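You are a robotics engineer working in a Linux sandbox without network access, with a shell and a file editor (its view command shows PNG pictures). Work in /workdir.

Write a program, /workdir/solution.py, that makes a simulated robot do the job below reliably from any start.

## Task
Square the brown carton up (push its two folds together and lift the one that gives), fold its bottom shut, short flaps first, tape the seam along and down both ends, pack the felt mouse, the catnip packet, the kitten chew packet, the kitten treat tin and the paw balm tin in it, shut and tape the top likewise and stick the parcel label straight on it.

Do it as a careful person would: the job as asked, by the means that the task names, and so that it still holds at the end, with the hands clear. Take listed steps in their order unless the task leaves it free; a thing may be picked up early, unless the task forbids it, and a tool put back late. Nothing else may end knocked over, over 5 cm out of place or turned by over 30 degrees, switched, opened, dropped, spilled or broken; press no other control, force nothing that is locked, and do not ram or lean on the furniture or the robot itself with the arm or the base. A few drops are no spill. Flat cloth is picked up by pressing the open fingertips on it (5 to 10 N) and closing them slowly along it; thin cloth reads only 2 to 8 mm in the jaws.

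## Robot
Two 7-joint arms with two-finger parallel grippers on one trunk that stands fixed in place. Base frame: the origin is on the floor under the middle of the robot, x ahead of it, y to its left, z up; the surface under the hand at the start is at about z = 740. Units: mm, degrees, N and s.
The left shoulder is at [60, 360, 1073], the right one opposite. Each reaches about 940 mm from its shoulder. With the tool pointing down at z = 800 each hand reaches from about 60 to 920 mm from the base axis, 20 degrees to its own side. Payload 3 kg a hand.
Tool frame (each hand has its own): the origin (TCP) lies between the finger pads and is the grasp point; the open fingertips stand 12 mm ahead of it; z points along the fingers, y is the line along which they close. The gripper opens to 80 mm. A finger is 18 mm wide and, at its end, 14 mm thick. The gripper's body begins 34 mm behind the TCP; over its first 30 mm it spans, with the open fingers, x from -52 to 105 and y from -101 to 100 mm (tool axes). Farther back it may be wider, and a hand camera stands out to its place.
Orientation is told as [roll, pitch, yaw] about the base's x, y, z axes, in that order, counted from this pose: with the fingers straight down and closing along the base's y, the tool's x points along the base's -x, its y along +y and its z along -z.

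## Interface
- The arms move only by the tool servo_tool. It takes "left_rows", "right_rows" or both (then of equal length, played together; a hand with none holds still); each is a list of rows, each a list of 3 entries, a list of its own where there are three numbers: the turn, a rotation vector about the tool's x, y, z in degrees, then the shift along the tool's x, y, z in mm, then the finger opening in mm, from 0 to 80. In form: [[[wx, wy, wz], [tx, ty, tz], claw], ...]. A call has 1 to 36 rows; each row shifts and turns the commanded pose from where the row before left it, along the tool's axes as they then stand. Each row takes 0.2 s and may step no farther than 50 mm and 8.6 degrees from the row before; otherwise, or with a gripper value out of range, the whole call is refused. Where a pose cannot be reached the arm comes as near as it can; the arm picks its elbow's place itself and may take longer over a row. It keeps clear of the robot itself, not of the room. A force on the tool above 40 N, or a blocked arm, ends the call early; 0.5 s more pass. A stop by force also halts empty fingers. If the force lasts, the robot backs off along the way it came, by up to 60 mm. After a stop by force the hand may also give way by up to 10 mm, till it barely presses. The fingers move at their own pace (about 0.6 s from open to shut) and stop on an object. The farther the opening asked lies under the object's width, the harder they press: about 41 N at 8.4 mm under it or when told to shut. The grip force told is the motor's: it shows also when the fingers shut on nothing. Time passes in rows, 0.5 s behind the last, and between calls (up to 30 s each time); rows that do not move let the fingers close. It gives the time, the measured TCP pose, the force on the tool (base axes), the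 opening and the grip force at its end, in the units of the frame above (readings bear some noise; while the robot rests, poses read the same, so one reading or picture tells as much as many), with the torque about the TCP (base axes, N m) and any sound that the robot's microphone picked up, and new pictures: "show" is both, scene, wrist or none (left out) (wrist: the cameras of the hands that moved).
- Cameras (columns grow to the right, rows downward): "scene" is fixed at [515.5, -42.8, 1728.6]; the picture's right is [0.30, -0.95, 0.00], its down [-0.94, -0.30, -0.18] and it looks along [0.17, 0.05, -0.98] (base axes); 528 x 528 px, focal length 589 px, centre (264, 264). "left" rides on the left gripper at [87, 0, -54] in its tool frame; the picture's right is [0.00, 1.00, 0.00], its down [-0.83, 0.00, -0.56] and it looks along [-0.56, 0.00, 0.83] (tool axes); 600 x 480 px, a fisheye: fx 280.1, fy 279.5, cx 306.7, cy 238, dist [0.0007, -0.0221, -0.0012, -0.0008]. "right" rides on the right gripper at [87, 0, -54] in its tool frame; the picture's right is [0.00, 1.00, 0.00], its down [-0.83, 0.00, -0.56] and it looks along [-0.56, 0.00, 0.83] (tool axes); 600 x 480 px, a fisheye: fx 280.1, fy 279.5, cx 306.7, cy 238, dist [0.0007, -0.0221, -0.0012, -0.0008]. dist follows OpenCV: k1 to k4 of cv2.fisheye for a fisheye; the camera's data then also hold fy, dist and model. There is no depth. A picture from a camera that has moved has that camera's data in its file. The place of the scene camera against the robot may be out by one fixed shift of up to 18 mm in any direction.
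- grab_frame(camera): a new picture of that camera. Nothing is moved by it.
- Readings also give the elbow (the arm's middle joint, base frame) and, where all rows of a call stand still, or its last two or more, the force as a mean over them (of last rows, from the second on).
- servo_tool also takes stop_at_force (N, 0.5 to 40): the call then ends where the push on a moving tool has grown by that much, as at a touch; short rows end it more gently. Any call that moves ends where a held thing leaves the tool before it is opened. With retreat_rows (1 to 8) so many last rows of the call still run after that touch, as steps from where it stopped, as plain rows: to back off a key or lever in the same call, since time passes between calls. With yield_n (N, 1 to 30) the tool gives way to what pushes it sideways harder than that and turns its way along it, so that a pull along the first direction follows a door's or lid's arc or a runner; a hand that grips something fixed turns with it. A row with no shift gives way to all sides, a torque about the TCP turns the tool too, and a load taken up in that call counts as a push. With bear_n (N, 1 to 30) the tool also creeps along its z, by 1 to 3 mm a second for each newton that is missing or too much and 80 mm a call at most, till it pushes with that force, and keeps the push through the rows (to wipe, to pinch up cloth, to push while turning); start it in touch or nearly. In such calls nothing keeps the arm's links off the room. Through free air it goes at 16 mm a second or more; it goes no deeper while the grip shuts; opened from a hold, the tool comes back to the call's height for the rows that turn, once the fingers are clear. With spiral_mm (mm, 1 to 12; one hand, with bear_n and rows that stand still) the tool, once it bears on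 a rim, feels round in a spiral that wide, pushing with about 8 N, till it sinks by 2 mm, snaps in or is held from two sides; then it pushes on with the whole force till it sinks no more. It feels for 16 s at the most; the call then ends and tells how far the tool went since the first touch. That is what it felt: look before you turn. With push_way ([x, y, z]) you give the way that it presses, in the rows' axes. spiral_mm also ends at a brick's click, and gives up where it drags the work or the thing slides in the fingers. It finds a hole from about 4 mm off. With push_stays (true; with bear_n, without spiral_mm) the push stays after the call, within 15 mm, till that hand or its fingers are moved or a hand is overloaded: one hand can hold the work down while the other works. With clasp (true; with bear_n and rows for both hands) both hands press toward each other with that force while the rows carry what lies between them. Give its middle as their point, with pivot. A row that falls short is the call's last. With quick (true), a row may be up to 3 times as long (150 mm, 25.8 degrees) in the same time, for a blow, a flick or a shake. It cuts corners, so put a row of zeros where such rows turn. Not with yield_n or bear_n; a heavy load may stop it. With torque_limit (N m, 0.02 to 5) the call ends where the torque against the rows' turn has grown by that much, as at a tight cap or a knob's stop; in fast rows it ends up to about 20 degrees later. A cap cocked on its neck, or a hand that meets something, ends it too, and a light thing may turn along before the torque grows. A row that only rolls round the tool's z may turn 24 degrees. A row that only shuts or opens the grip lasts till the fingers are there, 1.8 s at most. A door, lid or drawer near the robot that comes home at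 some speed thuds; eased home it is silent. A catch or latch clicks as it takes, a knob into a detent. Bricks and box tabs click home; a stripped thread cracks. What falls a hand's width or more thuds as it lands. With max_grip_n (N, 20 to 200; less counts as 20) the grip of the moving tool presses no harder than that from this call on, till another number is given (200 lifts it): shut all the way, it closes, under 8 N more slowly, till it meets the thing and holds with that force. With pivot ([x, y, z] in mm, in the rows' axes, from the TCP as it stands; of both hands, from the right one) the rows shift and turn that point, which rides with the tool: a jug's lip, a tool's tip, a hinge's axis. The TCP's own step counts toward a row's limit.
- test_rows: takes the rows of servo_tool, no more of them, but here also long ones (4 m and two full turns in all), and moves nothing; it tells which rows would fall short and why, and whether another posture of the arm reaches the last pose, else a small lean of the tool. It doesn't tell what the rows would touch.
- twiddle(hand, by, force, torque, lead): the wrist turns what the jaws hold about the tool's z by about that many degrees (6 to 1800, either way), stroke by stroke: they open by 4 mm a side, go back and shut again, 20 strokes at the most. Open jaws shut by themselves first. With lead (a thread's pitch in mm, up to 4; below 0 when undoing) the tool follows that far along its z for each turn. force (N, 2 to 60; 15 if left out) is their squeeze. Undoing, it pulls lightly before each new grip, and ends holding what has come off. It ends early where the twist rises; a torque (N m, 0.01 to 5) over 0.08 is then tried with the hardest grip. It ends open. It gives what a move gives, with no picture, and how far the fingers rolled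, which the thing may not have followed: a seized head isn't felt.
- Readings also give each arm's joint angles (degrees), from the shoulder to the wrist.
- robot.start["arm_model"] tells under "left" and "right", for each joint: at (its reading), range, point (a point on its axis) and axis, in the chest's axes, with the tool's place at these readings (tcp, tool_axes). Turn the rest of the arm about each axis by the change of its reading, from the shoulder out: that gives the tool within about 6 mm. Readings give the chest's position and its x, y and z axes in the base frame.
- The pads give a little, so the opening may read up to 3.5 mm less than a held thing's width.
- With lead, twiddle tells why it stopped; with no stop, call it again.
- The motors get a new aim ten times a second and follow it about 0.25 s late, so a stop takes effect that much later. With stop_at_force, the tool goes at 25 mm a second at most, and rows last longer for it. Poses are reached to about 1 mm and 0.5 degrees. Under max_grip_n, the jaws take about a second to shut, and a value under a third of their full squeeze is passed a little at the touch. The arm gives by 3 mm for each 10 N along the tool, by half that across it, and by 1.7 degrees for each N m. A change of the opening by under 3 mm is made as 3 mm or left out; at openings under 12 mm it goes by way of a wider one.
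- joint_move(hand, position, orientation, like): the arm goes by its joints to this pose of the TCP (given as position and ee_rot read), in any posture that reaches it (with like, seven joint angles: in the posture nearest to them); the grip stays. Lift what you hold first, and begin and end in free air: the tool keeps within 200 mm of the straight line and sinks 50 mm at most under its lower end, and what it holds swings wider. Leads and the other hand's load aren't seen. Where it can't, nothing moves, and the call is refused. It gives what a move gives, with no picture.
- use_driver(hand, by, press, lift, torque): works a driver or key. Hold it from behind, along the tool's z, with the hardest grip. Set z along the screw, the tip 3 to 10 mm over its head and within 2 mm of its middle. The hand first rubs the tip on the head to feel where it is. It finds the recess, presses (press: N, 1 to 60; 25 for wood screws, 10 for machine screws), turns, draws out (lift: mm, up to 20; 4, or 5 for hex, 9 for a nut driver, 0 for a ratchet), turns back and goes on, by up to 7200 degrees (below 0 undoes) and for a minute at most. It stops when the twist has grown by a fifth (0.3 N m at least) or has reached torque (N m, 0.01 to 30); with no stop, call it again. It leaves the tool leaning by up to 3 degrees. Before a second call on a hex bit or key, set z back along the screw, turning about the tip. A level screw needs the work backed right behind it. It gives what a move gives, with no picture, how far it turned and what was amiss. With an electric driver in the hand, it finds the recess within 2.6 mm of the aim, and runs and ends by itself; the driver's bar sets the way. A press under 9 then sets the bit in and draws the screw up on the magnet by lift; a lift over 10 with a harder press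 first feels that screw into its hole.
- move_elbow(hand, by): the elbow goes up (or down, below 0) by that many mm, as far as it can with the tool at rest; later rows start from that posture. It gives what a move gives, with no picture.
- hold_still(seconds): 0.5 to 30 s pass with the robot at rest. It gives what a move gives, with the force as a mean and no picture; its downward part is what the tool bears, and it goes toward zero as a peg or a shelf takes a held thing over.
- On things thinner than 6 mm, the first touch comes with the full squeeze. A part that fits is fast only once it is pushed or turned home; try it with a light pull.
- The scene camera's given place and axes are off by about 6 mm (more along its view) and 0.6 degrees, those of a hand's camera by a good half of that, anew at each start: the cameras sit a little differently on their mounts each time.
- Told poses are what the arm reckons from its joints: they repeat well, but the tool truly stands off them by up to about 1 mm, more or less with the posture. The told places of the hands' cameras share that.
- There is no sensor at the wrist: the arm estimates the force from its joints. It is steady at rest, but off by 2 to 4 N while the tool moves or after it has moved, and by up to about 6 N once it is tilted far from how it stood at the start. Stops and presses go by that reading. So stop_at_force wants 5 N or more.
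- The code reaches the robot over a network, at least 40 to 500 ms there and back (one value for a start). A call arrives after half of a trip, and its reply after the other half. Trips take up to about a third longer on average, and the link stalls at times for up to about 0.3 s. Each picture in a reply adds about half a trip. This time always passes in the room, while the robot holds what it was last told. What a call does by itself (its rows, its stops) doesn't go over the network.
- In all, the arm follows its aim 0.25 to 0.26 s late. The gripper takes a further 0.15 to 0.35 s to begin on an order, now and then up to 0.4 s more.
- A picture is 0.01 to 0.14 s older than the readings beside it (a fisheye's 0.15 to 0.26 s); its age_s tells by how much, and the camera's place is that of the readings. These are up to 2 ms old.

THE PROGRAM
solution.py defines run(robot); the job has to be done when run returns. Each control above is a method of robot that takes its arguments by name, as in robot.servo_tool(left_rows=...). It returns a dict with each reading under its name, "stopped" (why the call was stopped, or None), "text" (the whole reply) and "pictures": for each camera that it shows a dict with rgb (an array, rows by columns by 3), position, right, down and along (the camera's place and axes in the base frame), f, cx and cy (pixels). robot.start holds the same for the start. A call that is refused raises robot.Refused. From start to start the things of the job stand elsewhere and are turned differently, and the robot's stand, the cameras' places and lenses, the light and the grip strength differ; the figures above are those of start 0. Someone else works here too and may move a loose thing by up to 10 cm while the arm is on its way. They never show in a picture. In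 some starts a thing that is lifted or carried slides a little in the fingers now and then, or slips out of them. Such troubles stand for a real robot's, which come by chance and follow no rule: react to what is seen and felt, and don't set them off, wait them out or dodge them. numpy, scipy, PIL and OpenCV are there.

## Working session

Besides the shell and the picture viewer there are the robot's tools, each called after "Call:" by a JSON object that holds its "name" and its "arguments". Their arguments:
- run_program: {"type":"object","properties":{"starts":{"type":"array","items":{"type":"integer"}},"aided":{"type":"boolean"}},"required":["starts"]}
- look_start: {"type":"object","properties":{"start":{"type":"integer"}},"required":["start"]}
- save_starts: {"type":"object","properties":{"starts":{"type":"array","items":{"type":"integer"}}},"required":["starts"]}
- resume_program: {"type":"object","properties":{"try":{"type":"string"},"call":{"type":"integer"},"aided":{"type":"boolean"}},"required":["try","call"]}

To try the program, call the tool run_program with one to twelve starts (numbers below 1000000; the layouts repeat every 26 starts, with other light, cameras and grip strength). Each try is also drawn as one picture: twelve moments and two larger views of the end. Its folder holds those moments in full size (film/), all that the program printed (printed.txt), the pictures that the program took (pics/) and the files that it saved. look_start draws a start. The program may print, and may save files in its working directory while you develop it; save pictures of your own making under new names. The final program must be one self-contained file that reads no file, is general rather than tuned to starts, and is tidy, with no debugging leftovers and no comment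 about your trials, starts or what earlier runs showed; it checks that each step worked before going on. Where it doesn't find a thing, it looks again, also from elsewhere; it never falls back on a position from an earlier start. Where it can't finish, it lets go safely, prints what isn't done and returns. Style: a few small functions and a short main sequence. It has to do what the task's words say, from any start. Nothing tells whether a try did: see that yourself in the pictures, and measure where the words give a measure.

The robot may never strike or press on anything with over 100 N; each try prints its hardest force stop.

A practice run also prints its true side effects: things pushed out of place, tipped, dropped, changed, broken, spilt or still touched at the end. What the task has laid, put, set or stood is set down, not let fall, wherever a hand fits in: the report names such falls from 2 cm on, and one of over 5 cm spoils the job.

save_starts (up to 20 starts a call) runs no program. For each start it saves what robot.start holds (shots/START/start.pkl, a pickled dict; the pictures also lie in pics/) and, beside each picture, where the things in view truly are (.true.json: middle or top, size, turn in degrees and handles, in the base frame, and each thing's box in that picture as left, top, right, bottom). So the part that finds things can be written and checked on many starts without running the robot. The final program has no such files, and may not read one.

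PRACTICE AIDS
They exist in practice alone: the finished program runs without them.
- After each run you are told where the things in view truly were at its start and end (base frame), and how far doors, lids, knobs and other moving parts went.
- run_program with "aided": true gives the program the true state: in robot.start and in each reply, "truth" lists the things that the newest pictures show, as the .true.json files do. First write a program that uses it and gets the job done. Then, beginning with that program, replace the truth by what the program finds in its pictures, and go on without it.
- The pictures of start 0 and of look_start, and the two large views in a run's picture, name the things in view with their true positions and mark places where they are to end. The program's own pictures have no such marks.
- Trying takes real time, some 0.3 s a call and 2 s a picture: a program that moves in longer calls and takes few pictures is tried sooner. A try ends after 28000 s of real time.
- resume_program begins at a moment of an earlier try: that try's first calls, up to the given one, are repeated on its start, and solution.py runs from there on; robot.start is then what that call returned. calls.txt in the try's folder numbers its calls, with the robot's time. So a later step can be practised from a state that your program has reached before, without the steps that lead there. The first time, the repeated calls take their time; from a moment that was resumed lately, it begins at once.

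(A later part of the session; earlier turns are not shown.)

```bash
cd /workdir && grep -E "gun|hub|drawn|FAILED|NOTE|tight|slid" runs/105_*/log.txt | head -24 | cut -c1-170
```

```text
SEE 6 #23 t=309 tape gun [ 798.1 -235.7 -127.6] q0.24 err  
slid #26 t=319 l[481.7 -37.3 929.6] F[ 2.8 -2.5  6.8] w50 r[ 633.5 -134.3  931. ] F[ 3.  -2.1  8.9] w50
on hub [ 909.6 -190.   808.8] #33 t=337 r[ 909.4 -189.9  809.2] F[-1.4  0.8  6.7] w44 q[ -11   82   47   48  -60   39 -166]
drawn #35 t=347 r[ 751.4 -235.6  806.8] F[1.3 1.1 6.2] w44 q[ -29   61   49   89  -54   52 -158]
slid #40 t=364 l[502.3 -83.1 930.7] F[2.7 0.8 2.2] w50 r[ 656.1 -181.1  931.5] F[-2.7  4.9  7.9] w50
SEE 9 #46 t=372 tape gun [ 738.8 -105.4  135.7] q0.31 err  
   #47 NOTE right hand out of reach, approached as far as the arm can: row 16 (row 16: the arm is stretched; short by 12.0 mm and 6.0 degrees)
FAILED #47 t=378 a pose was out of reach | move:171 < go:176 < travel:181 < hover:965 < home_in:459 < take_gun:968 < shut_and_tape:1086
   #52 NOTE right hand out of reach, approached as far as the arm can: row 1 (row 1: the arm is stretched; short by 9.0 mm and 0.0 degrees)
slid #78 t=445 l[505.3 -88.4 930.1] F[2.5 0.6 5.8] w50 r[ 656.7 -181.2  931.8] F[2.4 3.3 8. ] w50
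SEE 17 #84 t=453 tape gun [ 738.1 -105.7  135.8] q0.32 err  
slid #87 t=464 l[477.8 -38.7 930.5] F[ 4.3 -2.6  6.7] w50 r[ 633.2 -132.1  931.7] F[ 0.7 -1.5  9.7] w50
on hub [ 778.5 -218.4  806.6] #94 t=481 r[ 778.8 -218.3  806.7] F[-1.5 -0.5  5.5] w44 q[ -23   64   48   80  -54   55 -150]
drawn #95 t=484 r[ 733.  -223.4  806.9] F[3.4 1.4 2.7] w44 q[ -29   58   48   94  -55   50 -146]
slid #100 t=501 l[499.9 -88.3 930.6] F[ 0.9  0.9 -1.6] w50 r[ 654.5 -181.   930.9] F[-0.6  5.2  7.9] w51
SEE 20 #106 t=508 tape gun [ 723.1 -106.6  125.6] q0.33 err  
SEE 21 #109 t=514 tape gun [ 717.5 -106.9  126. ] q0.31 err [-1.1 -0.1] 
   #116 tight right [ -52   99  108  101  -62   39 -209] tape_seam
   #116 NOTE right hand out of reach, approached as far as the arm can: row 18 (row 18: joint 2, 7 at its end (1 is at the shoulder); short by 6.0 mm and 6.0 degrees)
FAILED #116 t=530 a pose was out of reach | move:171 < go:176 < tape_seam:1028 < shut_and_tape:1087
   #120 tight right [ -52   99  107  100  -62   39 -209] draw_back
   #121 NOTE right hand out of reach, approached as far as the arm can: row 1 (row 1: joint 2, 7 at its end (1 is at the shoulder); short by 8.0 mm and 1.0 degrees)
   #122 tight right [ -78   99  106  128  -56   36 -209] draw_back
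   #122 NOTE right hand out of reach, approached as far as the arm can: row 11 (row 11: joint 2, 7 at its end (1 is at the shoulder); short by 15.0 mm and 1.0 degrees)
```

```bash
cd /workdir && cat b.sh && wc -l src/*.py && cat src/a_base.py
```

```text
cat src/a_base.py src/dev.py $(ls src/[b-y]_*.py) ${1:-src/z_main.py} > solution.py; python3 -c "import ast;ast.parse(open('solution.py').read())"
  208 src/a_base.py
  198 src/b_eyes.py
  419 src/c_carton.py
  202 src/d_tape.py
   67 src/dev.py
  329 src/e_pack.py
   90 src/f_label.py
   80 src/z_main.py
 1593 total
from collections import namedtuple
from contextlib import suppress
from functools import cache, partial
from types import SimpleNamespace

import cv2
import numpy as np
from scipy.ndimage import gaussian_filter1d
from scipy.spatial.transform import Rotation

# Poses are 4x4 matrices; lengths are in mm, angles in degrees.
X, Y, Z = np.eye(3)
HANDS = ('left', 'right')
SHOULDER = {'left': np.array([60, 360, 1073]), 'right': np.array([60, -360, 1073])}
TABLE = 740.0
FREE = 32  # The length of a row in free air.


class Trouble(Exception):
    """A step did not work."""


def sin(a):
    return np.sin(np.radians(a))


def cos(a):
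    return np.cos(np.radians(a))


def unit(v):
    return np.asarray(v, float) / np.linalg.norm(v)


def frame(point=(0, 0, 0), axes=np.eye(3)):
    pose = np.eye(4)
    pose[:3, :3], pose[:3, 3] = axes, point
    return pose


def shift(x=0.0, y=0.0, z=0.0):
    return frame((x, y, z))


def turn(axis, angle):
    return frame(axes=Rotation.from_rotvec(unit(axis) * angle, degrees=True).as_matrix())


def level(x, y, z, yaw):
    return shift(x, y, z) @ turn(Z, yaw)


def heading(pose):
    return np.degrees(np.arctan2(pose[1, 0], pose[0, 0]))


def apply(pose, points):
    return np.asarray(points, float) @ pose[:3, :3].T + pose[:3, 3]


def inverse(pose):
    return np.linalg.inv(pose)


def along(base, x=0.0, y=0.0, z=0.0):
    """A shift along the axes of `base`."""
    return frame(base[:3, :3] @ (x, y, z))


def swing(pose):
    return Rotation.from_matrix(pose[:3, :3]).as_rotvec(degrees=True)


def between(a, b, part):
    turned = Rotation.from_rotvec(swing(inverse(a) @ b) * part, degrees=True).as_matrix()
    return frame(a[:3, 3] + (b[:3, 3] - a[:3, 3]) * part, a[:3, :3] @ turned)


def hand(point, pointing=-Z, camera=-X, touch=(0, 0, 0)):
    """The tool pose that puts the tool's own point `touch` at `point`."""
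    z = unit(pointing)
    x = unit(camera - z * (z @ camera))
    return frame(point, np.column_stack([x, np.cross(z, x), z])) @ frame(-np.array(touch, float))


TIP, BACK_EDGE = (0, 0, 12), (-9, 0, 12)
DOWN = hand((0, 0, 0))


def overreach(h, pose):
    """By how much the wrist would lie too far from its shoulder for comfort. Stretched out, the arm gets 9 mm farther."""
    arm = apply(inverse(pose), SHOULDER[h]) + 207 * Z
    return max(0, np.hypot(arm[2], np.hypot(*arm[:2]) - 88) - 710)


def to_shoulder(h, pose):
    return unit((SHOULDER[h] - pose[:3, 3]) * (1, 1, 0))


def within_reach(h, pose, stretch=0):
    return frame(1.1 * max(0, overreach(h, pose) - stretch) * to_shoulder(h, pose)) @ pose


def way_round(h, start, goal):
    """The poses that lead a hand to a goal with its fingers downward, turning the way round that the wrist allows."""
    stop = -55 if h == 'left' else 55
    old, new = [(heading(pose) - stop) % 360 + stop for pose in (start, goal)]
    half = level(*(start + goal)[:3, 3] / 2, (old + new) / 2) @ turn(X, 180)
    return [half, goal] if abs(new - old) > 150 else [goal]


class Arms:
    """Moves the hands along poses and keeps the newest readings."""

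    def __init__(self, robot):
        self.robot, self.last = robot, dict(robot.start)
        self.claw = {h: min(80.0, self.last[h + '_width']) for h in HANDS}
        self.aim = {h: self.pose(h) for h in HANDS}
        self.camera_offset = {h: np.zeros(3) for h in HANDS}
        self.heard = ''

    def pose(self, h):
        axes = Rotation.from_euler('xyz', self.last[h + '_ee_rot'], degrees=True).as_matrix()
        return frame(self.last[h + '_position'], axes) @ DOWN

    def force(self, h):
        return np.array(self.last[h + '_wrist_force'])

    def width(self, h):
        return self.last[h + '_width']

    def holds(self, h):
        return self.width(h) > self.claw[h] + 1.5

    def call(self, control, **arguments):
        try:
            reply = getattr(self.robot, control)(**arguments)
        except self.robot.Refused as why:
            raise Trouble('the robot refused a move: %s' % why)
        self.last.update(reply)
        self.heard += ''.join(line for line in reply['text'].split('\n') if line.startswith('heard'))
        note(self, reply)  # DEV
        return reply

    def move(self, step=FREE, angle=8, feel=None, grip=None, **ways):
        """Lead each named hand through its list of poses, or of (pose, opening), in step with the other.

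        With `feel` the move ends at a touch of that force, and True tells so."""
        ways = {h: way if isinstance(way, list) else [way] for h, way in ways.items()}
        track = {h: [(self.aim[h], self.claw[h])] for h in ways}
        for i in range(max(map(len, ways.values()))):
            goal = {h: way[min(i, len(way) - 1)] for h, way in ways.items()}
            goal = {h: g if isinstance(g, tuple) else (g, track[h][-1][1]) for h, g in goal.items()}
            gaps = [inverse(track[h][-1][0]) @ goal[h][0] for h in ways]
            count = int(max(max(np.linalg.norm(g[:3, 3]) / step, np.linalg.norm(swing(g)) / angle) for g in gaps) - 1e-6) + 1
            for h in ways:
                start = track[h][-1][0]
                track[h] += [(between(start, goal[h][0], (k + 1) / count), goal[h][1]) for k in range(count)]
        options = {name: value for name, value in (('stop_at_force', feel), ('max_grip_n', grip)) if value}
        for first in range(0, len(track[next(iter(ways))]) - 1, 36):
            for h in ways:
                part = track[h][first:first + 37]
                gaps = [inverse(a[0]) @ b[0] for a, b in zip(part, part[1:])]
                options[h + '_rows'] = [[swing(g).tolist(), g[:3, 3].tolist(), float(p[1])] for g, p in zip(gaps, part[1:])]
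                self.aim[h], self.claw[h] = part[-1]
            reply = self.call('servo_tool', **options)
            if reply['stopped'] or 'short by' in reply['text']:
                self.aim.update({h: self.pose(h) for h in (HANDS if reply['stopped'] else ways)})
                if feel and reply['stopped']:
                    return True
                raise Trouble(reply['stopped'] or 'a pose was out of reach')
        return False

    def go(self, step=FREE, **ways):
        """Move through free air; there the readings tell where the hands are really aimed."""
        self.move(step, **ways)
        for h in ways:
            self.aim[h] = frame(self.pose(h)[:3, 3], between(self.aim[h], self.pose(h), 0.5)[:3, :3])

    def travel(self, h, pose, opening=None, step=FREE):
        self.go(step, **{h: [(p, self.claw[h] if opening is None else opening) for p in way_round(h, self.aim[h], pose)]})

    def nudge(self, step=FREE, **offsets):
        self.move(step, **{h: frame(offset) @ self.aim[h] for h, offset in offsets.items()})

    def touch(self, h, reach, press=0.0):
        """Sink slowly by `reach` at the most, till the hand meets something, and then by `press` more."""
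        if not self.move(1.5, feel=5, **{h: shift(z=-reach) @ self.aim[h]}):
            raise Trouble('the hand met nothing where it should have')
        if press:
            self.nudge(2, **{h: -press * Z})

    def jaws(self, h, opening, grip=None):
        """Open or shut a hand, wait for the fingers to come to rest and tell how far apart they are."""
        for _ in range(5):
            before = self.width(h)
            self.move(grip=grip, **{h: (self.aim[h], opening)})
            if abs(self.width(h) - before) < 0.5 or abs(self.width(h) - opening) < 0.7:
                break
        return self.width(h)

    def jump(self, h, pose, posture):
        """Go through free air by the joints, into the posture nearest to the given one."""
        angles = Rotation.from_matrix((pose @ DOWN)[:3, :3]).as_euler('xyz', degrees=True)
        self.call('joint_move', hand=h, position=pose[:3, 3].tolist(), orientation=angles.tolist(), like=list(posture))
        self.aim[h] = self.pose(h)
```

```bash
cd /workdir && cat src/d_tape.py
```

```text
# The tape gun. Its frame lies in its roller: x toward the nose, y toward the roll.
GUN_GRIP = hand((-186, 33.5, -9), X * sin(12) - Z * cos(12), -X)
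HUB, HANDLE = np.array([(-102.5, 59, 25), (-229.5, 34.5, 0)])
GUN_ON_BOARD, GUN_WEIGHT, GIVE = 779.0, 3.0, 0.3
BLUE = ((-2, 0.6), (-0.36, 2))
GUN_ASIDE = PLACE @ shift(-20, -200, 1010) @ turn(Y, 90) @ turn(X, 90) @ GUN_GRIP
OVER_GUN = hand((700, -430, 1000))


def gun_model(z, x, y, yaw):
    gun = level(x, y, z, yaw)
    edges, blocks = solid((gun @ frame(HANDLE), (64, 10, 13)))
    return np.vstack([edges, ring(gun @ frame(HUB - Z), 55), ring(gun @ frame(HUB), 37.5), ring(gun @ shift(2.5, 1, 26), 12)]), blocks


def gun_board(gun):
    return gun @ shift(-136.5, 51, -44), (170, 80, 15)


def spot_gun(view, home, near):
    """The gun on its board or, once its home there is known, on the table. Its hub and its handle are blue."""
    def blueness(gun):
        return view.shows(BLUE, apply(gun, blue_parts)).mean()

    blue_parts = np.vstack([HUB + CORNERS * (22, 22, 0), HANDLE + grid(range(-56, 57, 16), (0,), (13,))])
    guns = [level(*patch[:2], GUN_ON_BOARD, yaw) @ shift(*-part[:2]) for part in (HUB, HANDLE)
            for patch in view.patches(BLUE, GUN_ON_BOARD + part[2])[:3] for yaw in range(-180, 180, 4)]
    guns = near + sorted((gun for gun in guns if view.sees(apply(gun, HUB))), key=blueness, reverse=True)[:30]
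    if not guns:
        return None
    z = GUN_ON_BOARD - 10 * (home is not None and gap([apply(guns[0], HUB) - 64 * Z], [gun_board(home)]) > 0)
    (x, y, yaw), quality = best_fit([view], partial(gun_model, z), map(spot, guns), (5, 7, 4))
    QUALITY[0] = quality  # DEV
    return level(x, y, z, yaw) if quality > 0.2 and blueness(level(x, y, z, yaw)) > 0.25 else None


def see_gun(arms, home=None, near=()):
    return find(arms, 'tape gun', lambda views: spot_gun(views[0], home, list(near)), ('right',))


def seek_gun(arms, home):
    arms.jump('right', OVER_GUN, POSTURE['right gun'])
    arms.jaws('right', 55)
    return see_gun(arms, home)


def has_gun(arms):
    return arms.holds('right') and arms.width('right') > 10


def draw_gun_near(arms, gun):
    """Press on the hub of a gun that lies out of reach, leaning no more than need be, and slide it nearer."""
    def on_hub(point):
        poses = [hand(point, -Z * cos(lean) - way * sin(lean), -way, BACK_EDGE) for lean in range(4, 45, 4)]
        return min(poses, key=partial(overreach, 'right'))

    way = to_shoulder('right', gun @ GUN_GRIP)
    start, end = [on_hub(apply(gun, HUB) + far * way) for far in (0, overreach('right', gun @ GUN_GRIP) + 15)]
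    arms.travel('right', frame(70 * way + 200 * Z) @ start, 44)
    arms.go(20, right=shift(z=20) @ start)
    arms.touch('right', 40, 3)
    show(arms, 'on hub %s' % start[:3, 3], ('right',), q=True)  # DEV
    arms.move(4, right=shift(z=(arms.aim['right'] - start)[2, 3]) @ end)
    show(arms, 'drawn', ('right',), q=True)  # DEV
    arms.nudge(right=200 * Z)
    arms.travel('right', OVER_GUN)


def take_gun(arms, gun, home):
    def hover(gun):
        above = shift(z=110) @ gun @ GUN_GRIP
        if arms.aim['right'][2, 3] > above[2, 3] + 50:
            arms.travel('right', shift(z=100) @ above)
        arms.go(right=above)

    gun = home_in(gun, hover, lambda gun: see_gun(arms, home, [gun]))
    arms.go(right=shift(z=50) @ gun @ GUN_GRIP)
    arms.move(15, right=gun @ GUN_GRIP)
    if not 18 < arms.jaws('right', 0, grip=200) < 26:
        raise Trouble('the tape gun is not in the fingers')
    arms.nudge(10, right=60 * Z)
    arms.nudge(right=230 * Z)


def put_gun_back(arms, gun):
    grip = gun @ GUN_GRIP
    show(arms, 'gun away', ('right',), q=True)  # DEV
    try:
        arms.move(right=shift(z=280) @ grip)
    except Trouble:
        with suppress(Trouble):
            arms.nudge(20, right=(1220 - arms.aim['right'][2, 3]) * Z)
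        arms.jump('right', shift(z=380) @ grip, POSTURE['down'])
    show(arms, 'gun over', ('right',), q=True)  # DEV
    arms.move(20, right=shift(z=25) @ grip)
    arms.move(3, feel=7, right=shift(z=-2) @ grip)
    arms.jaws('right', 55)
    arms.nudge(right=150 * Z)


def tape_seam(arms, box):
    """Start on the far wall, roll along the seam and down the near wall, and tear the tape off. Gives the carton's new frame."""
    end = HALF_L + CARD / 2

    def roller(x, z, pitch, y=0):
        return box @ shift(x, y, CARD / 2 + z) @ turn(Y, 90 - pitch) @ turn(X, 90) @ GUN_GRIP

    def to(*keys, step=5):
        """Lead the roller through the keys, and tell by how much it is held back from the last."""
        arms.heard = ''
        arms.move(step, right=[roller(*key) for key in keys])
        back = (inverse(box) @ (arms.pose('right') - arms.aim['right']) @ inverse(GUN_GRIP))[:3, 3]
        print('  roller', np.array(keys[-1]), back, 'F', arms.force('right'), arms.last['right_moment'], 'w', arms.width('right'), arms.heard[6:], np.round(arms.last['right_joint angles']).astype(int))  # DEV
        return back

    def roll_on_top(stops, z):
        for x in stops:
            to((x, z, 0), step=8)
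            push = (arms.force('right')[2] + GUN_WEIGHT + (arms.pose('right') - arms.aim['right'])[2, 3] / GIVE) / 2
            z += np.clip((11 - push) * -GIVE, -3.5, 2)
        return z

    def roll_on_wall(side, pitch, z, last):
        """Press till the arm gives or the gun begins to prise the jaws open, and keep that up while rolling."""
        x, width = end + 18, arms.width('right')
        free = to((side * x, z, pitch))[0]
        while side * (last - z) > 0:
            back = side * (to((side * x, z, pitch), step=4)[0] - free)
            firm = back > 2.8 or arms.width('right') > width + 0.5
            x, z = x - np.clip(3.8 - back, 0, 1 if firm else 2.5), z + side * (7 if firm else 0.5)
            if x < end - 8:
                raise Trouble("the roller does not meet the carton's end")
        to((side * x, last, pitch), step=4)
        return x

    arms.go(right=[roller(150, 90, 0), roller(138, -5, -25), roller(133, -38, -46)])
    x = roll_on_wall(1, -46, -38, -9)
    to((x + 4, 0, -46), (x + 3, 11, -46), (end, 17, -40), (end - 6, 17, -5))
    z = roll_on_top([end - 10] * 3 + [70], 11)
    to((64, z + 7, 0))
    way = (628 - box[0, 3]) / box[0, 0] * box[:3, 0]
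    arms.nudge(4, left=way + 3 * unit(way), right=way)  # The gun can only get at the near end farther off.
    box = frame(way) @ box
    print('   expected', spot(box)); peek(arms, 'shifted', ('left',))  # DEV
    z = roll_on_top([56, 32], z)
    arms.nudge(10, left=30 * Z)
    arms.go(left=[box @ hand((-60, 110, 70)), box @ hand((30, 230, 110), -Z, Y)])
    top = roll_on_top([-10, -60, -end + 6], z)
    to((-end + 2, top + 6, 10), (-end - 8, top + 5, 30), (-end - 18, 10, 52), (-end - 22, -2, 52), (-end - 22, -14, 52))
    hold = box @ hand((35, 0, CARD / 2), -Z, Y, TIP)
    arms.go(left=[shift(z=45) @ hold, shift(z=8) @ hold])
    arms.touch('left', 20, 4.5)
    show(arms, 'hold')  # DEV
    roll_on_wall(-1, 52, -15, -42)
    to((-end - 35, -42, 52), (-end - 48, -10, 40, -25), (-end - 48, 35, 15, -105), step=25)
    arms.nudge(20, left=50 * Z)
    arms.go(left=box @ hand((30, 230, 110), -Z, Y))
    arms.go(right=roller(-60, 90, 0, -180))
    return box


def bare_places(arms, box):
    """Look at both ends of the carton; gives its frame and the parts of the seam that have no tape."""
    def taped(view, points, aside):
        tone = [sample(view.tone, view.project(apply(box, points + y * Y))) for y in (-aside, aside, -55, 55)]
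        yellow = [part[:, 1] - part[:, 2] for part in tone]
        print('    tape', np.minimum(*yellow[:2]) - np.minimum(*yellow[2:]) * 1)  # DEV
        return (np.minimum(*yellow[:2]) - np.minimum(*yellow[2:]) > 0.2).all()

    arms.travel('left', box @ hand((-110, 0, 70), -Z, -X), 80)
    arms.travel('right', box @ hand((110, 0, 70), -Z, X), 80)
    box, bare = see_parcel(arms, box, HANDS), []
    for h, end, name in (('left', -1, 'near'), ('right', 1, 'far')):
        view = look(arms, h)
        if not taped(view, grid(end * np.arange(0, 101, 20), (0,), (CARD / 2,)), 9):
            bare.append('the %s half of the seam' % name)
        if not taped(view, grid((end * (HALF_L + CARD / 2),), (0,), (-12, -22, -32)), 5):
            bare.append('the %s end' % name)
    return box, bare


def shut_and_tape(arms, work):
    carton, work.carton = work.carton, work.carton._replace(flaps=(OPEN, *PART_SHUT, SHUT))
    work.carton = work.carton._replace(frame=shut_flaps(arms, carton), skew=None)
    place = taping_place(look(arms, 'right'), carton.frame[2, 3])
    print('   goal', spot(place))  # DEV
    slide_carton(arms, work, place)
    gun = seek_gun(arms, work.gun)
    if overreach('right', gun @ GUN_GRIP):
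        slide_carton(arms, work, PLACE @ shift(-40, 40, place[2, 3]))  # This makes room for the stretched arm.
        draw_gun_near(arms, gun)
        slide_carton(arms, work, place)
        gun = seek_gun(arms, work.gun)
    take_gun(arms, gun, work.gun)
    box = tape_seam(arms, work.carton.frame)
    put_gun_back(arms, work.gun)
    box, bare = bare_places(arms, box)
    work.carton = work.carton._replace(frame=box)
    if bare:
        raise Trouble('there is no tape on ' + ' and '.join(bare))
```

```bash
cd /workdir && cat src/b_eyes.py src/dev.py src/z_main.py
```

```text
# Seeing. A model is a function of a few numbers that gives a thing's edges and the blocks that may hide them.
# A block is a frame with half sizes.
def grid(*sides):
    return np.stack(np.meshgrid(*sides, indexing='ij'), -1).reshape(-1, len(sides))


TABLE_TOP = grid(range(440, 1040, 2), range(-640, 560, 2), (TABLE,)).reshape(300, -1, 3)
CORNERS = grid((-1, 1), (-1, 1), (-1, 1))
BLOCK_EDGES = np.array([(a, b) for a in CORNERS for b in CORNERS if (b - a).sum() == np.abs(b - a).sum() == 2])


def solid(*blocks):
    return np.vstack([apply(middle, BLOCK_EDGES * half) for middle, half in blocks]), blocks


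def ring(middle, radius, step=20):
    points = apply(middle, [(radius * cos(a), radius * sin(a), 0) for a in range(0, 361, step)])
    return np.stack([points[:-1], points[1:]], 1)


def gap(points, blocks):
    """How near the points come to any of the blocks; below 0 they are inside one."""
    outside = [np.abs(apply(inverse(middle), points)) - half for middle, half in blocks]
    return min((np.linalg.norm(np.maximum(out, 0), axis=1) + np.minimum(out.max(1), 0)).min() for out in outside)


def hand_outline(pose, opening):
    out = opening / 2 + 14
    return apply(pose, np.vstack([grid((-9, 9), (-out, -out + 14, out - 14, out), (12, -10)), grid((-9, 9), (-out - 10, out + 10), (-20,)),
                                  grid((-31, 0, 31), np.linspace(-102, 102, 13), (-34, -60, -90)), grid((-60, 74, 108), (-15, 15), (-41, -75)),
                                  grid((-50, 0, 50), (-50, 0, 50), (-113, -160, -210))]))


class View:
    """A picture of a hand's fisheye camera, which sits `offset` from its told place (tool axes)."""

    def __init__(self, picture, tool, offset=np.zeros(3)):
        self.lens, self.tool = picture, tool
        u, _, v = np.linalg.svd([picture['right'], picture['down'], picture['along']])
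        self.axes, self.place = u @ v, picture['position'] + tool[:3, :3] @ offset
        self.tone = cv2.GaussianBlur(np.log(np.ascontiguousarray(picture['rgb'], np.float32) + 10), (0, 0), 0.7)

    def project(self, points):
        x, y, z = np.moveaxis((points - self.place) @ self.axes.T, -1, 0)
        radius = np.hypot(x, y) + 1e-9
        angle = np.minimum(np.arctan2(radius, z), 1.6)
        scale = angle * np.polyval([*self.lens['dist'][::-1], 1], angle ** 2) / radius
        return np.stack([self.lens['cx'] + self.lens['f'] * x * scale, self.lens['cy'] + self.lens['fy'] * y * scale], -1)

    def sees(self, points, blocks=()):
        pixels = self.project(points)
        seen = (np.linalg.norm(pixels - (self.lens['cx'], self.lens['cy']), axis=-1) < 285) & (4 < pixels[..., 1]) & (pixels[..., 1] < 405)
        for middle, half in blocks:
            eye = apply(inverse(middle), self.place)
            way = apply(inverse(middle), points) - eye + 1e-9
            near, far = np.sort([(side * (np.array(half) - 0.1) - eye) / way for side in (-1, 1)], axis=0)
            seen &= ~((near.max(-1) < far.min(-1)) & (near.max(-1) < 1))
        return seen

    def pale(self, points):
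        """Whether the points look much paler than the picture as a whole."""
        return np.median(sample(self.tone, self.project(points))[:, 2]) > np.median(self.tone[100:400, 150:450, 2]) + 0.4

    def tints(self, points):
        return sample(self.tone, self.project(points)) @ ((1, 0), (-1, -1), (0, 1))

    def shows(self, colour, points, ground=TABLE_TOP[::6, ::6]):
        """A colour is the least and the most of red and of blue over green, counted from what most of the ground looks like."""
        tints = self.tints(points) - np.median(self.tints(ground)[self.sees(ground)], axis=0)
        return ((colour[0] < tints) & (tints < colour[1])).all(-1) & self.sees(points)

    def patches(self, colour, z):
        """The patches of a colour at a height over the table, largest first: x, y, direction, length and width."""
        mask = np.uint8(self.shows(colour, TABLE_TOP + (z - TABLE) * Z))
        for step, size in ((cv2.MORPH_CLOSE, 9), (cv2.MORPH_OPEN, 7)):
            mask = cv2.morphologyEx(mask, step, cv2.getStructuringElement(cv2.MORPH_ELLIPSE, (size, size)))
        found = []
        for outline in sorted(cv2.findContours(mask, cv2.RETR_EXTERNAL, cv2.CHAIN_APPROX_NONE)[0], key=cv2.contourArea, reverse=True):
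            (column, row), (across, down), angle = cv2.minAreaRect(outline)
            found.append((440 + 2 * row, 2 * column - 640, 90 * (across > down) - angle, 2 * max(across, down), 2 * min(across, down)))
        return found


def sample(image, pixels):
    rows = pixels.astype(np.float32).reshape(len(pixels), -1, 2)
    return cv2.remap(image, rows, None, cv2.INTER_LINEAR, borderMode=cv2.BORDER_REPLICATE).reshape(*pixels.shape[:-1], 3)


def edge_profiles(views, model, numbers, spread, reach=60):
    """For each visible piece of the model's edges: how strong an edge the picture has at each distance beside it,
    and by how many pixels the piece moves for a change of each number by its spread."""
    edges, blocks = model(*numbers)
    counts = np.round(np.linalg.norm(edges[:, 1] - edges[:, 0], axis=1) / 15 + 0.15).astype(int)
    which = np.repeat(range(len(edges)), counts)
    parts = (np.concatenate([np.arange(n) for n in counts])[:, None] + np.linspace(0.1, 0.9, 5)) / counts[which, None]

    def pieces(edges):
        return edges[which, :1] + parts[..., None] * (edges[which, 1:] - edges[which, :1])

    points, moved = pieces(edges), np.array([pieces(model(*numbers + step)[0])[:, 2] for step in np.diag(spread) / 20])
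    profiles, slopes = [np.zeros((0, 2 * reach + 1))], [np.zeros((0, len(numbers)))]
    for view in views:
        pixels = view.project(points)
        run = pixels[:, -1] - pixels[:, 0]
        length = np.linalg.norm(run, axis=1)
        seen = view.sees(points[:, 2], blocks) & (length > 4)
        if seen.any():
            normal = run[seen, ::-1] * (1, -1) / length[seen, None]
            strips = sample(view.tone, pixels[seen, :, None] + np.arange(-reach - 1, reach + 2)[:, None] * normal[:, None, None]).mean(1)
            contrast = np.linalg.norm(strips[:, 2:] - strips[:, :-2], axis=2)
            profiles.append(contrast / (contrast + 0.12))
            slopes.append(20 * np.einsum('kpi,pi->pk', view.project(moved[:, seen]) - pixels[seen, 2], normal))
    return np.vstack(profiles), np.vstack(slopes)


def fit(views, model, guess, spread, scales=(1, 0.5, 0.25, 0.1)):
    """The numbers near `guess` at which the model's edges lie best on those in the pictures, and how well they do."""
    numbers, spread, chance = np.array(guess, float), np.array(spread, float), np.random.default_rng(0)
    fewest = max(4, len(model(*numbers)[0]) / 3)
    for scale in scales:
        profiles, slopes = edge_profiles(views, model, numbers, spread)
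        if len(profiles) < fewest:
            return numbers, 0.0
        rows, reach = np.arange(len(profiles)) * profiles.shape[1], profiles.shape[1] // 2
        profiles -= gaussian_filter1d(profiles, 6)
        middle, width = np.zeros(len(numbers)), np.full(len(numbers), float(scale))
        for _ in range(8):
            soft = gaussian_filter1d(profiles, np.clip(np.median(np.linalg.norm(slopes * width, axis=1)) / 4, 0.5, 2.5))
            steps = middle + width * chance.normal(size=(1000, len(numbers)))
            places = np.clip(np.rint(steps @ slopes.T).astype(int), -reach, reach) + reach + rows
            scores = soft.take(places).mean(1) - 0.002 * (((numbers - guess) / spread + steps) ** 2).sum(1)
            best = steps[np.argsort(-scores)[:30]]
            middle, width = best.mean(0), 0.2 * width + 0.9 * best.std(0)
        numbers = numbers + middle * spread
    return numbers, scores.max()


def best_fit(views, model, guesses, spread):
    rough = max((fit(views, model, guess, spread, (1, 0.4)) for guess in guesses), key=lambda found: found[1])
    return fit(views, model, rough[0], np.array(spread) / 3)


def around(guess, offsets):
    return guess + np.pad(offsets, ((0, 0), (0, len(guess) - 3)))


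def locate(views, model, guesses, spread, sure, loose=True):
    """Fit a model whose first numbers are x, y and yaw; unless a loose thing surely is near a guess, search all round."""
    def search(offsets, spread):
        return best_fit(views, model, np.vstack([around(guess, offsets) for guess in guesses]), spread)

    found = search(np.vstack([CORNERS[[0, 3, 5, 6]], [0, 0, 0]]) * spread[:3], spread)
    if loose and found[1] < sure:
        steps = range(-90, 91, 45)
        wide = search(grid(steps, steps, (-16, 0, 16)), (20, 20, 7, *spread[3:]))
        print('   wide search', found, wide)  # DEV
        found = wide if wide[1] > 1.2 * found[1] else found
    QUALITY[0] = found[1]  # DEV
    return found[0] if found[1] > 0.7 * sure else None


def look(arms, h):
    return View(arms.call('grab_frame', camera=h)['pictures'][h], arms.pose(h), arms.camera_offset[h])


def find(arms, name, finder, free, busy=()):
    """What `finder` makes of the hands' views; if it finds nothing, the free hands look again from elsewhere."""
    home = {h: arms.aim[h] for h in free}
    for offset in ((0, 0, 0), (-30, 0, 40), (30, 0, 70)):
        if any(offset):
            arms.go(**{h: frame(offset) @ home[h] for h in free})
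        found = finder([look(arms, h) for h in free + busy])
        report(arms, name, found)  # DEV
        if found is not None:
            if any(offset):
                arms.go(**home)
            return found
    raise Trouble('the %s cannot be found' % name)


def home_in(thing, hover, see, place=lambda thing: thing):
    """Hover at a thing until a look from there finds it unmoved."""
    for _ in range(4):
        hover(thing)
        before, thing = thing, see(thing)
        if np.linalg.norm((place(thing) - place(before))[:3, 3]) < 12:
            return thing
    raise Trouble('a thing does not stay where it is')


def calibrate(arms, h):
    """Tell where a camera really sits from where it sees the dark pads of its open jaws."""
    corners = [(9, 40.5, 8.6), (9, 49, 8.6), (9, 49, 1.5), (9, 49, -5.6), (0.5, 49, -5.6), (-7, 49, -5.6)]
    edges = np.array([np.array(pair) * (1, side, 1) for pair in zip(corners, corners[1:]) for side in (1, -1)])
    picture = arms.call('grab_frame', camera=h)['pictures'][h]
    return best_fit([View(picture, arms.pose(h))], lambda *offset: (apply(arms.pose(h), edges - offset), ()), 4 * CORNERS, (4, 4, 4))


import pickle, warnings, sys, traceback, builtins
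warnings.simplefilter('ignore')
np.set_printoptions(precision=1, suppress=True, linewidth=200)
TIGHT = {}; COUNT = [0]; SAVED = [0]; QUALITY = [0]; FITS = []; SEEN = {'truth': {}, 'pics': {}, 'poses': {}}
LOG = open('log.txt', 'w')
def print(*a, loud=False):
    builtins.print(*a, file=LOG, flush=True)
    if loud or str(a[0]).startswith(('Not done', 'The parcel')): builtins.print(*a)
def note(a, rep):
    COUNT[0] += 1
    if rep.get('pictures'):
        SEEN['truth'].update({e['name']: e for e in rep.get('truth', [])})
        for h, p in rep['pictures'].items(): SEEN['pics'][h] = dict(p, rgb=cv2.imencode('.png', p['rgb'])[1]); SEEN['poses'][h] = a.pose(h) if h in HANDS else None
    for h in HANDS:
        q = np.array(a.last[h + '_joint angles']); m = np.minimum(q - (-164, -99, -164, 6, -164, -33, -209), (164, 99, 164, 174, 164, 179, 119) - q)
        key = (h, m.argmin()) if m.min() < 8 else None
        if key and key != TIGHT.get(h): print('   #%d tight %s' % (COUNT[0], h), q.round().astype(int), [f.name for f in traceback.extract_stack() if f.name not in ('call', 'move', 'go', 'note', 'nudge', 'to')][-1])
        TIGHT[h] = key
    e = a.last['left_elbow']
    if e[1] > 610 and e[2] < 1260: print('   #%d low elbow' % COUNT[0], e)
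    for l in rep.get('text', '').split('\n'):
        if l.strip() and not l.startswith(('clock', 'left_', 'right_', 'chest', 'stops so far', 'left joints', 'right joints', 'hardest press', 'heard: rip', 'taken')) and '.png' not in l and 'as much as was asked' not in l: print('   #%d NOTE' % COUNT[0], l[:200])
def show(a, tag='', hs=HANDS, q=False):
    print(tag, '#%d t=%.0f' % (COUNT[0], a.last['clock']), *['%s%s F%s w%.0f%s' % (h[0], a.pose(h)[:3, 3], a.force(h), a.width(h), ' q%s' % np.round(a.last[h + '_joint angles']).astype(int) if q else '') for h in hs])
def tbox(T):
    c = T['brown carton']; yaw = (c['yaw'] + 90) % 180 - 90; F = level(*c['centre'], yaw)
    W = {k.split()[2]: apply(inverse(F), e['centre']) for k, e in T.items() if k.endswith('wall')}
    if 'back' in W: sk = np.degrees(np.arcsin(W['back'][0] / 170))
    elif W: w = next(iter(W.values())); sk = np.degrees(np.arcsin((w[0] - np.sign(w[0]) * 111.8) / 85))
    else: sk = 0
    return np.array([*apply(F, (85 * sin(sk), 85 * cos(sk) + 1.8, 0))[:2], yaw, sk])
def tflaps(T):
    return ' '.join('%s%d' % (''.join(w[0] for w in k.split()[2:4]), e['now']) for k, e in sorted(T.items()) if k.endswith('flap') and 'now' in e)
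def report(a, name, found):
    T = SEEN['truth']; SAVED[0] += 1; err = ''
    if hasattr(found, 'top'): found = found.top
    if found is not None and np.ndim(found) == 2: found = np.array(spot(found))
    try:
        if name == 'carton': err = '%s %s' % (found[:4] - tbox(T), tflaps(T))
        elif name == 'lying carton': c = T['brown carton']; err = found[:3] - (*c['centre'][:2], c['yaw'] + 90)
        elif name == 'carton on its end': err = left_flap_tip(on_end_wall(*found), found[3], found[2])[:3, 3] + 43.3 * X - T['brown carton back top flap']['centre']
        elif name == 'tape gun': g = T['blue tape gun']; err = (level(*found[:2], 0, found[2]) @ shift(-141.5, 50.5))[:2, 3] - g['centre'][:2]
        elif name.startswith('label'): err = found[:2] - T['parcel label']['centre'][:2]
        elif name in T: err = found[:2] - T[name]['centre'][:2]
    except Exception: pass
    print('SEE %d #%d t=%.0f %s %s q%.2f err %s' % (SAVED[0], COUNT[0], a.last['clock'], name, found, QUALITY[0], err), *(sorted(FITS, key=lambda f: -f[4])[:2] if name.endswith(('tin', 'packet')) else ()), 'tilt %d' % T[name]['tilt'] if T.get(name, {}).get('tilt') else ''); FITS.clear()
    pickle.dump(dict(SEEN, tag=name, found=found, offset=a.camera_offset, width={h: a.width(h) for h in HANDS}), open('v%03d_%s.pkl' % (SAVED[0], name.split()[-1]), 'wb'))
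    LAST[0] = T; QUALITY[0] = 0
    for k in SEEN: SEEN[k] = {}
LAST = [{}]
def packed(a, box):
    print('   packed', *['%s%s y%d t%d' % (g.name.split()[-2], apply(inverse(box), LAST[0][g.name]['centre']).round(), LAST[0][g.name]['yaw'], LAST[0][g.name].get('tilt', 0)) for g in GOODS if g.name in LAST[0] and LAST[0][g.name]['centre'][1] < 50])
def fail(a, why):
    print('FAILED #%d t=%.0f' % (COUNT[0], a.last['clock']), str(why)[:90], '|', ' < '.join('%s:%d' % (f.name, f.lineno) for f in traceback.extract_tb(why.__traceback__)[:0:-1]), loud=True)
    show(a, 'end', q=True)
    for cam in HANDS + ('scene',): a.call('grab_frame', camera=cam)
    report(a, 'failed', None)
def peek(a, tag, cams=('scene',)):
    for c in cams: a.call('grab_frame', camera=c)
    T = SEEN['truth']
    if 'brown carton' not in T: return report(a, tag, None)
    box = tbox(T); L = T.get('parcel label')
    print('peek', tag, box, L and (apply(inverse(level(*box[:2], 834.3, box[2])), L['centre']), L['yaw'] - box[2] + 90, L.get('tilt')), *['%s F%s w%.1f' % (h[0], a.force(h), a.width(h)) for h in HANDS], loud=tag == 'labelled')
    report(a, tag, None)
def checkpoint(a, work, name):
    state = {k: tuple(v) if isinstance(v, tuple) else v for k, v in vars(work).items()}
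    pickle.dump((name, state, a.camera_offset, a.claw), open('ck%d.pkl' % COUNT[0], 'wb')); print('STEP #%d t=%.0f %s' % (COUNT[0], a.last['clock'], name))
def survey(arms, work):
    """Calibrate the cameras, and find the label, the tape gun and what else stands about."""
    arms.go(**{h: (frame((*arms.aim[h][:2, 3], 1060), arms.aim[h][:3, :3]), 80) for h in HANDS})
    first = {h: calibrate(arms, h) for h in HANDS}
    arms.go(left=OVER_FEEDER, right=OVER_GUN)
    for h in HANDS:
        arms.camera_offset[h] = max(first[h], calibrate(arms, h), key=lambda found: found[1])[0]
    print('  cal', arms.camera_offset)  # DEV
    work.label, work.gun = see_label(arms), see_gun(arms)
    work.blocks = [goods_board(work.label), gun_board(work.gun)] + things_about(arms, GOODS, work.label)


def raise_hand(arms, h):
    back = arms.aim[h] @ shift(z=-50 * (not arms.holds(h)))
    with suppress(Trouble):
        arms.go(20, **{h: [back, shift(z=max(0, 1080 - back[2, 3])) @ back]})


def let_go(arms, work, h):
    if h == 'right' and has_gun(arms):
        raise_hand(arms, h)
        put_gun_back(arms, work.gun)
    elif arms.holds(h):
        arms.move(5, feel=6, **{h: shift(z=TABLE + 14 - arms.aim[h][2, 3]) @ arms.aim[h]})
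    if arms.holds(h) or arms.claw[h] < 1:
        arms.jaws(h, min(80, arms.width(h) + 14))


def draw_back(arms, work):
    """Take the load off the hands, set down what they hold and bring them up to either side."""
    arms.aim = {h: arms.pose(h) for h in HANDS}
    with suppress(Trouble):
        arms.nudge(3, **{h: 12 * unit(arms.force(h)) if np.linalg.norm(arms.force(h)) > 5 else 0 * Z for h in HANDS})
    if has_gun(arms):  # The tape tears off while the other hand still holds the carton.
        for pose in (arms.aim['right'] @ shift(z=-160), GUN_ASIDE):
            with suppress(Trouble):
                arms.go(15, right=pose)
    for h in sorted(HANDS, key=lambda h: (arms.holds(h), -arms.aim[h][2, 3])):
        for _ in range(2):
            with suppress(Trouble):
                let_go(arms, work, h)
        raise_hand(arms, h)
        with suppress(Trouble):
            arms.jump(h, hand((600, 380 if h == 'left' else -380, 1100)), POSTURE['down'])


def insist(arms, work, name, step):
    """Do a step; after a mishap the hands draw back and it starts anew from what they then see."""
    for _ in range(7):
        checkpoint(arms, work, name)  # DEV
        try:
            step(arms, work)
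            return True
        except Trouble as why:
            fail(arms, why)  # DEV
            print('While trying to %s: %s.' % (name, why))
            draw_back(arms, work)
            if any(map(arms.holds, HANDS)):
                break
    return False


def run(robot):
    arms, work = Arms(robot), SimpleNamespace(touched=set())
    steps = [('look round', survey),
             ('square the carton up', square_up),
             ('stand it bottom up', stand_bottom_up),
             ('shut and tape its bottom', shut_and_tape),
             ('lay it over', lay_on_end_wall),
             ('stand it upright', stand_upright),
             *[('pack the ' + good.name, partial(pack, good)) for good in GOODS],
             ('shut and tape its top', shut_and_tape),
             ('stick the label on', label_box)]
    while steps and insist(arms, work, *steps[0]):
        steps.pop(0)
    if steps:
        print('Not done: %s.' % ', '.join(name for name, _ in steps))
    else:
        draw_back(arms, work)
        print('The parcel is done.')
```

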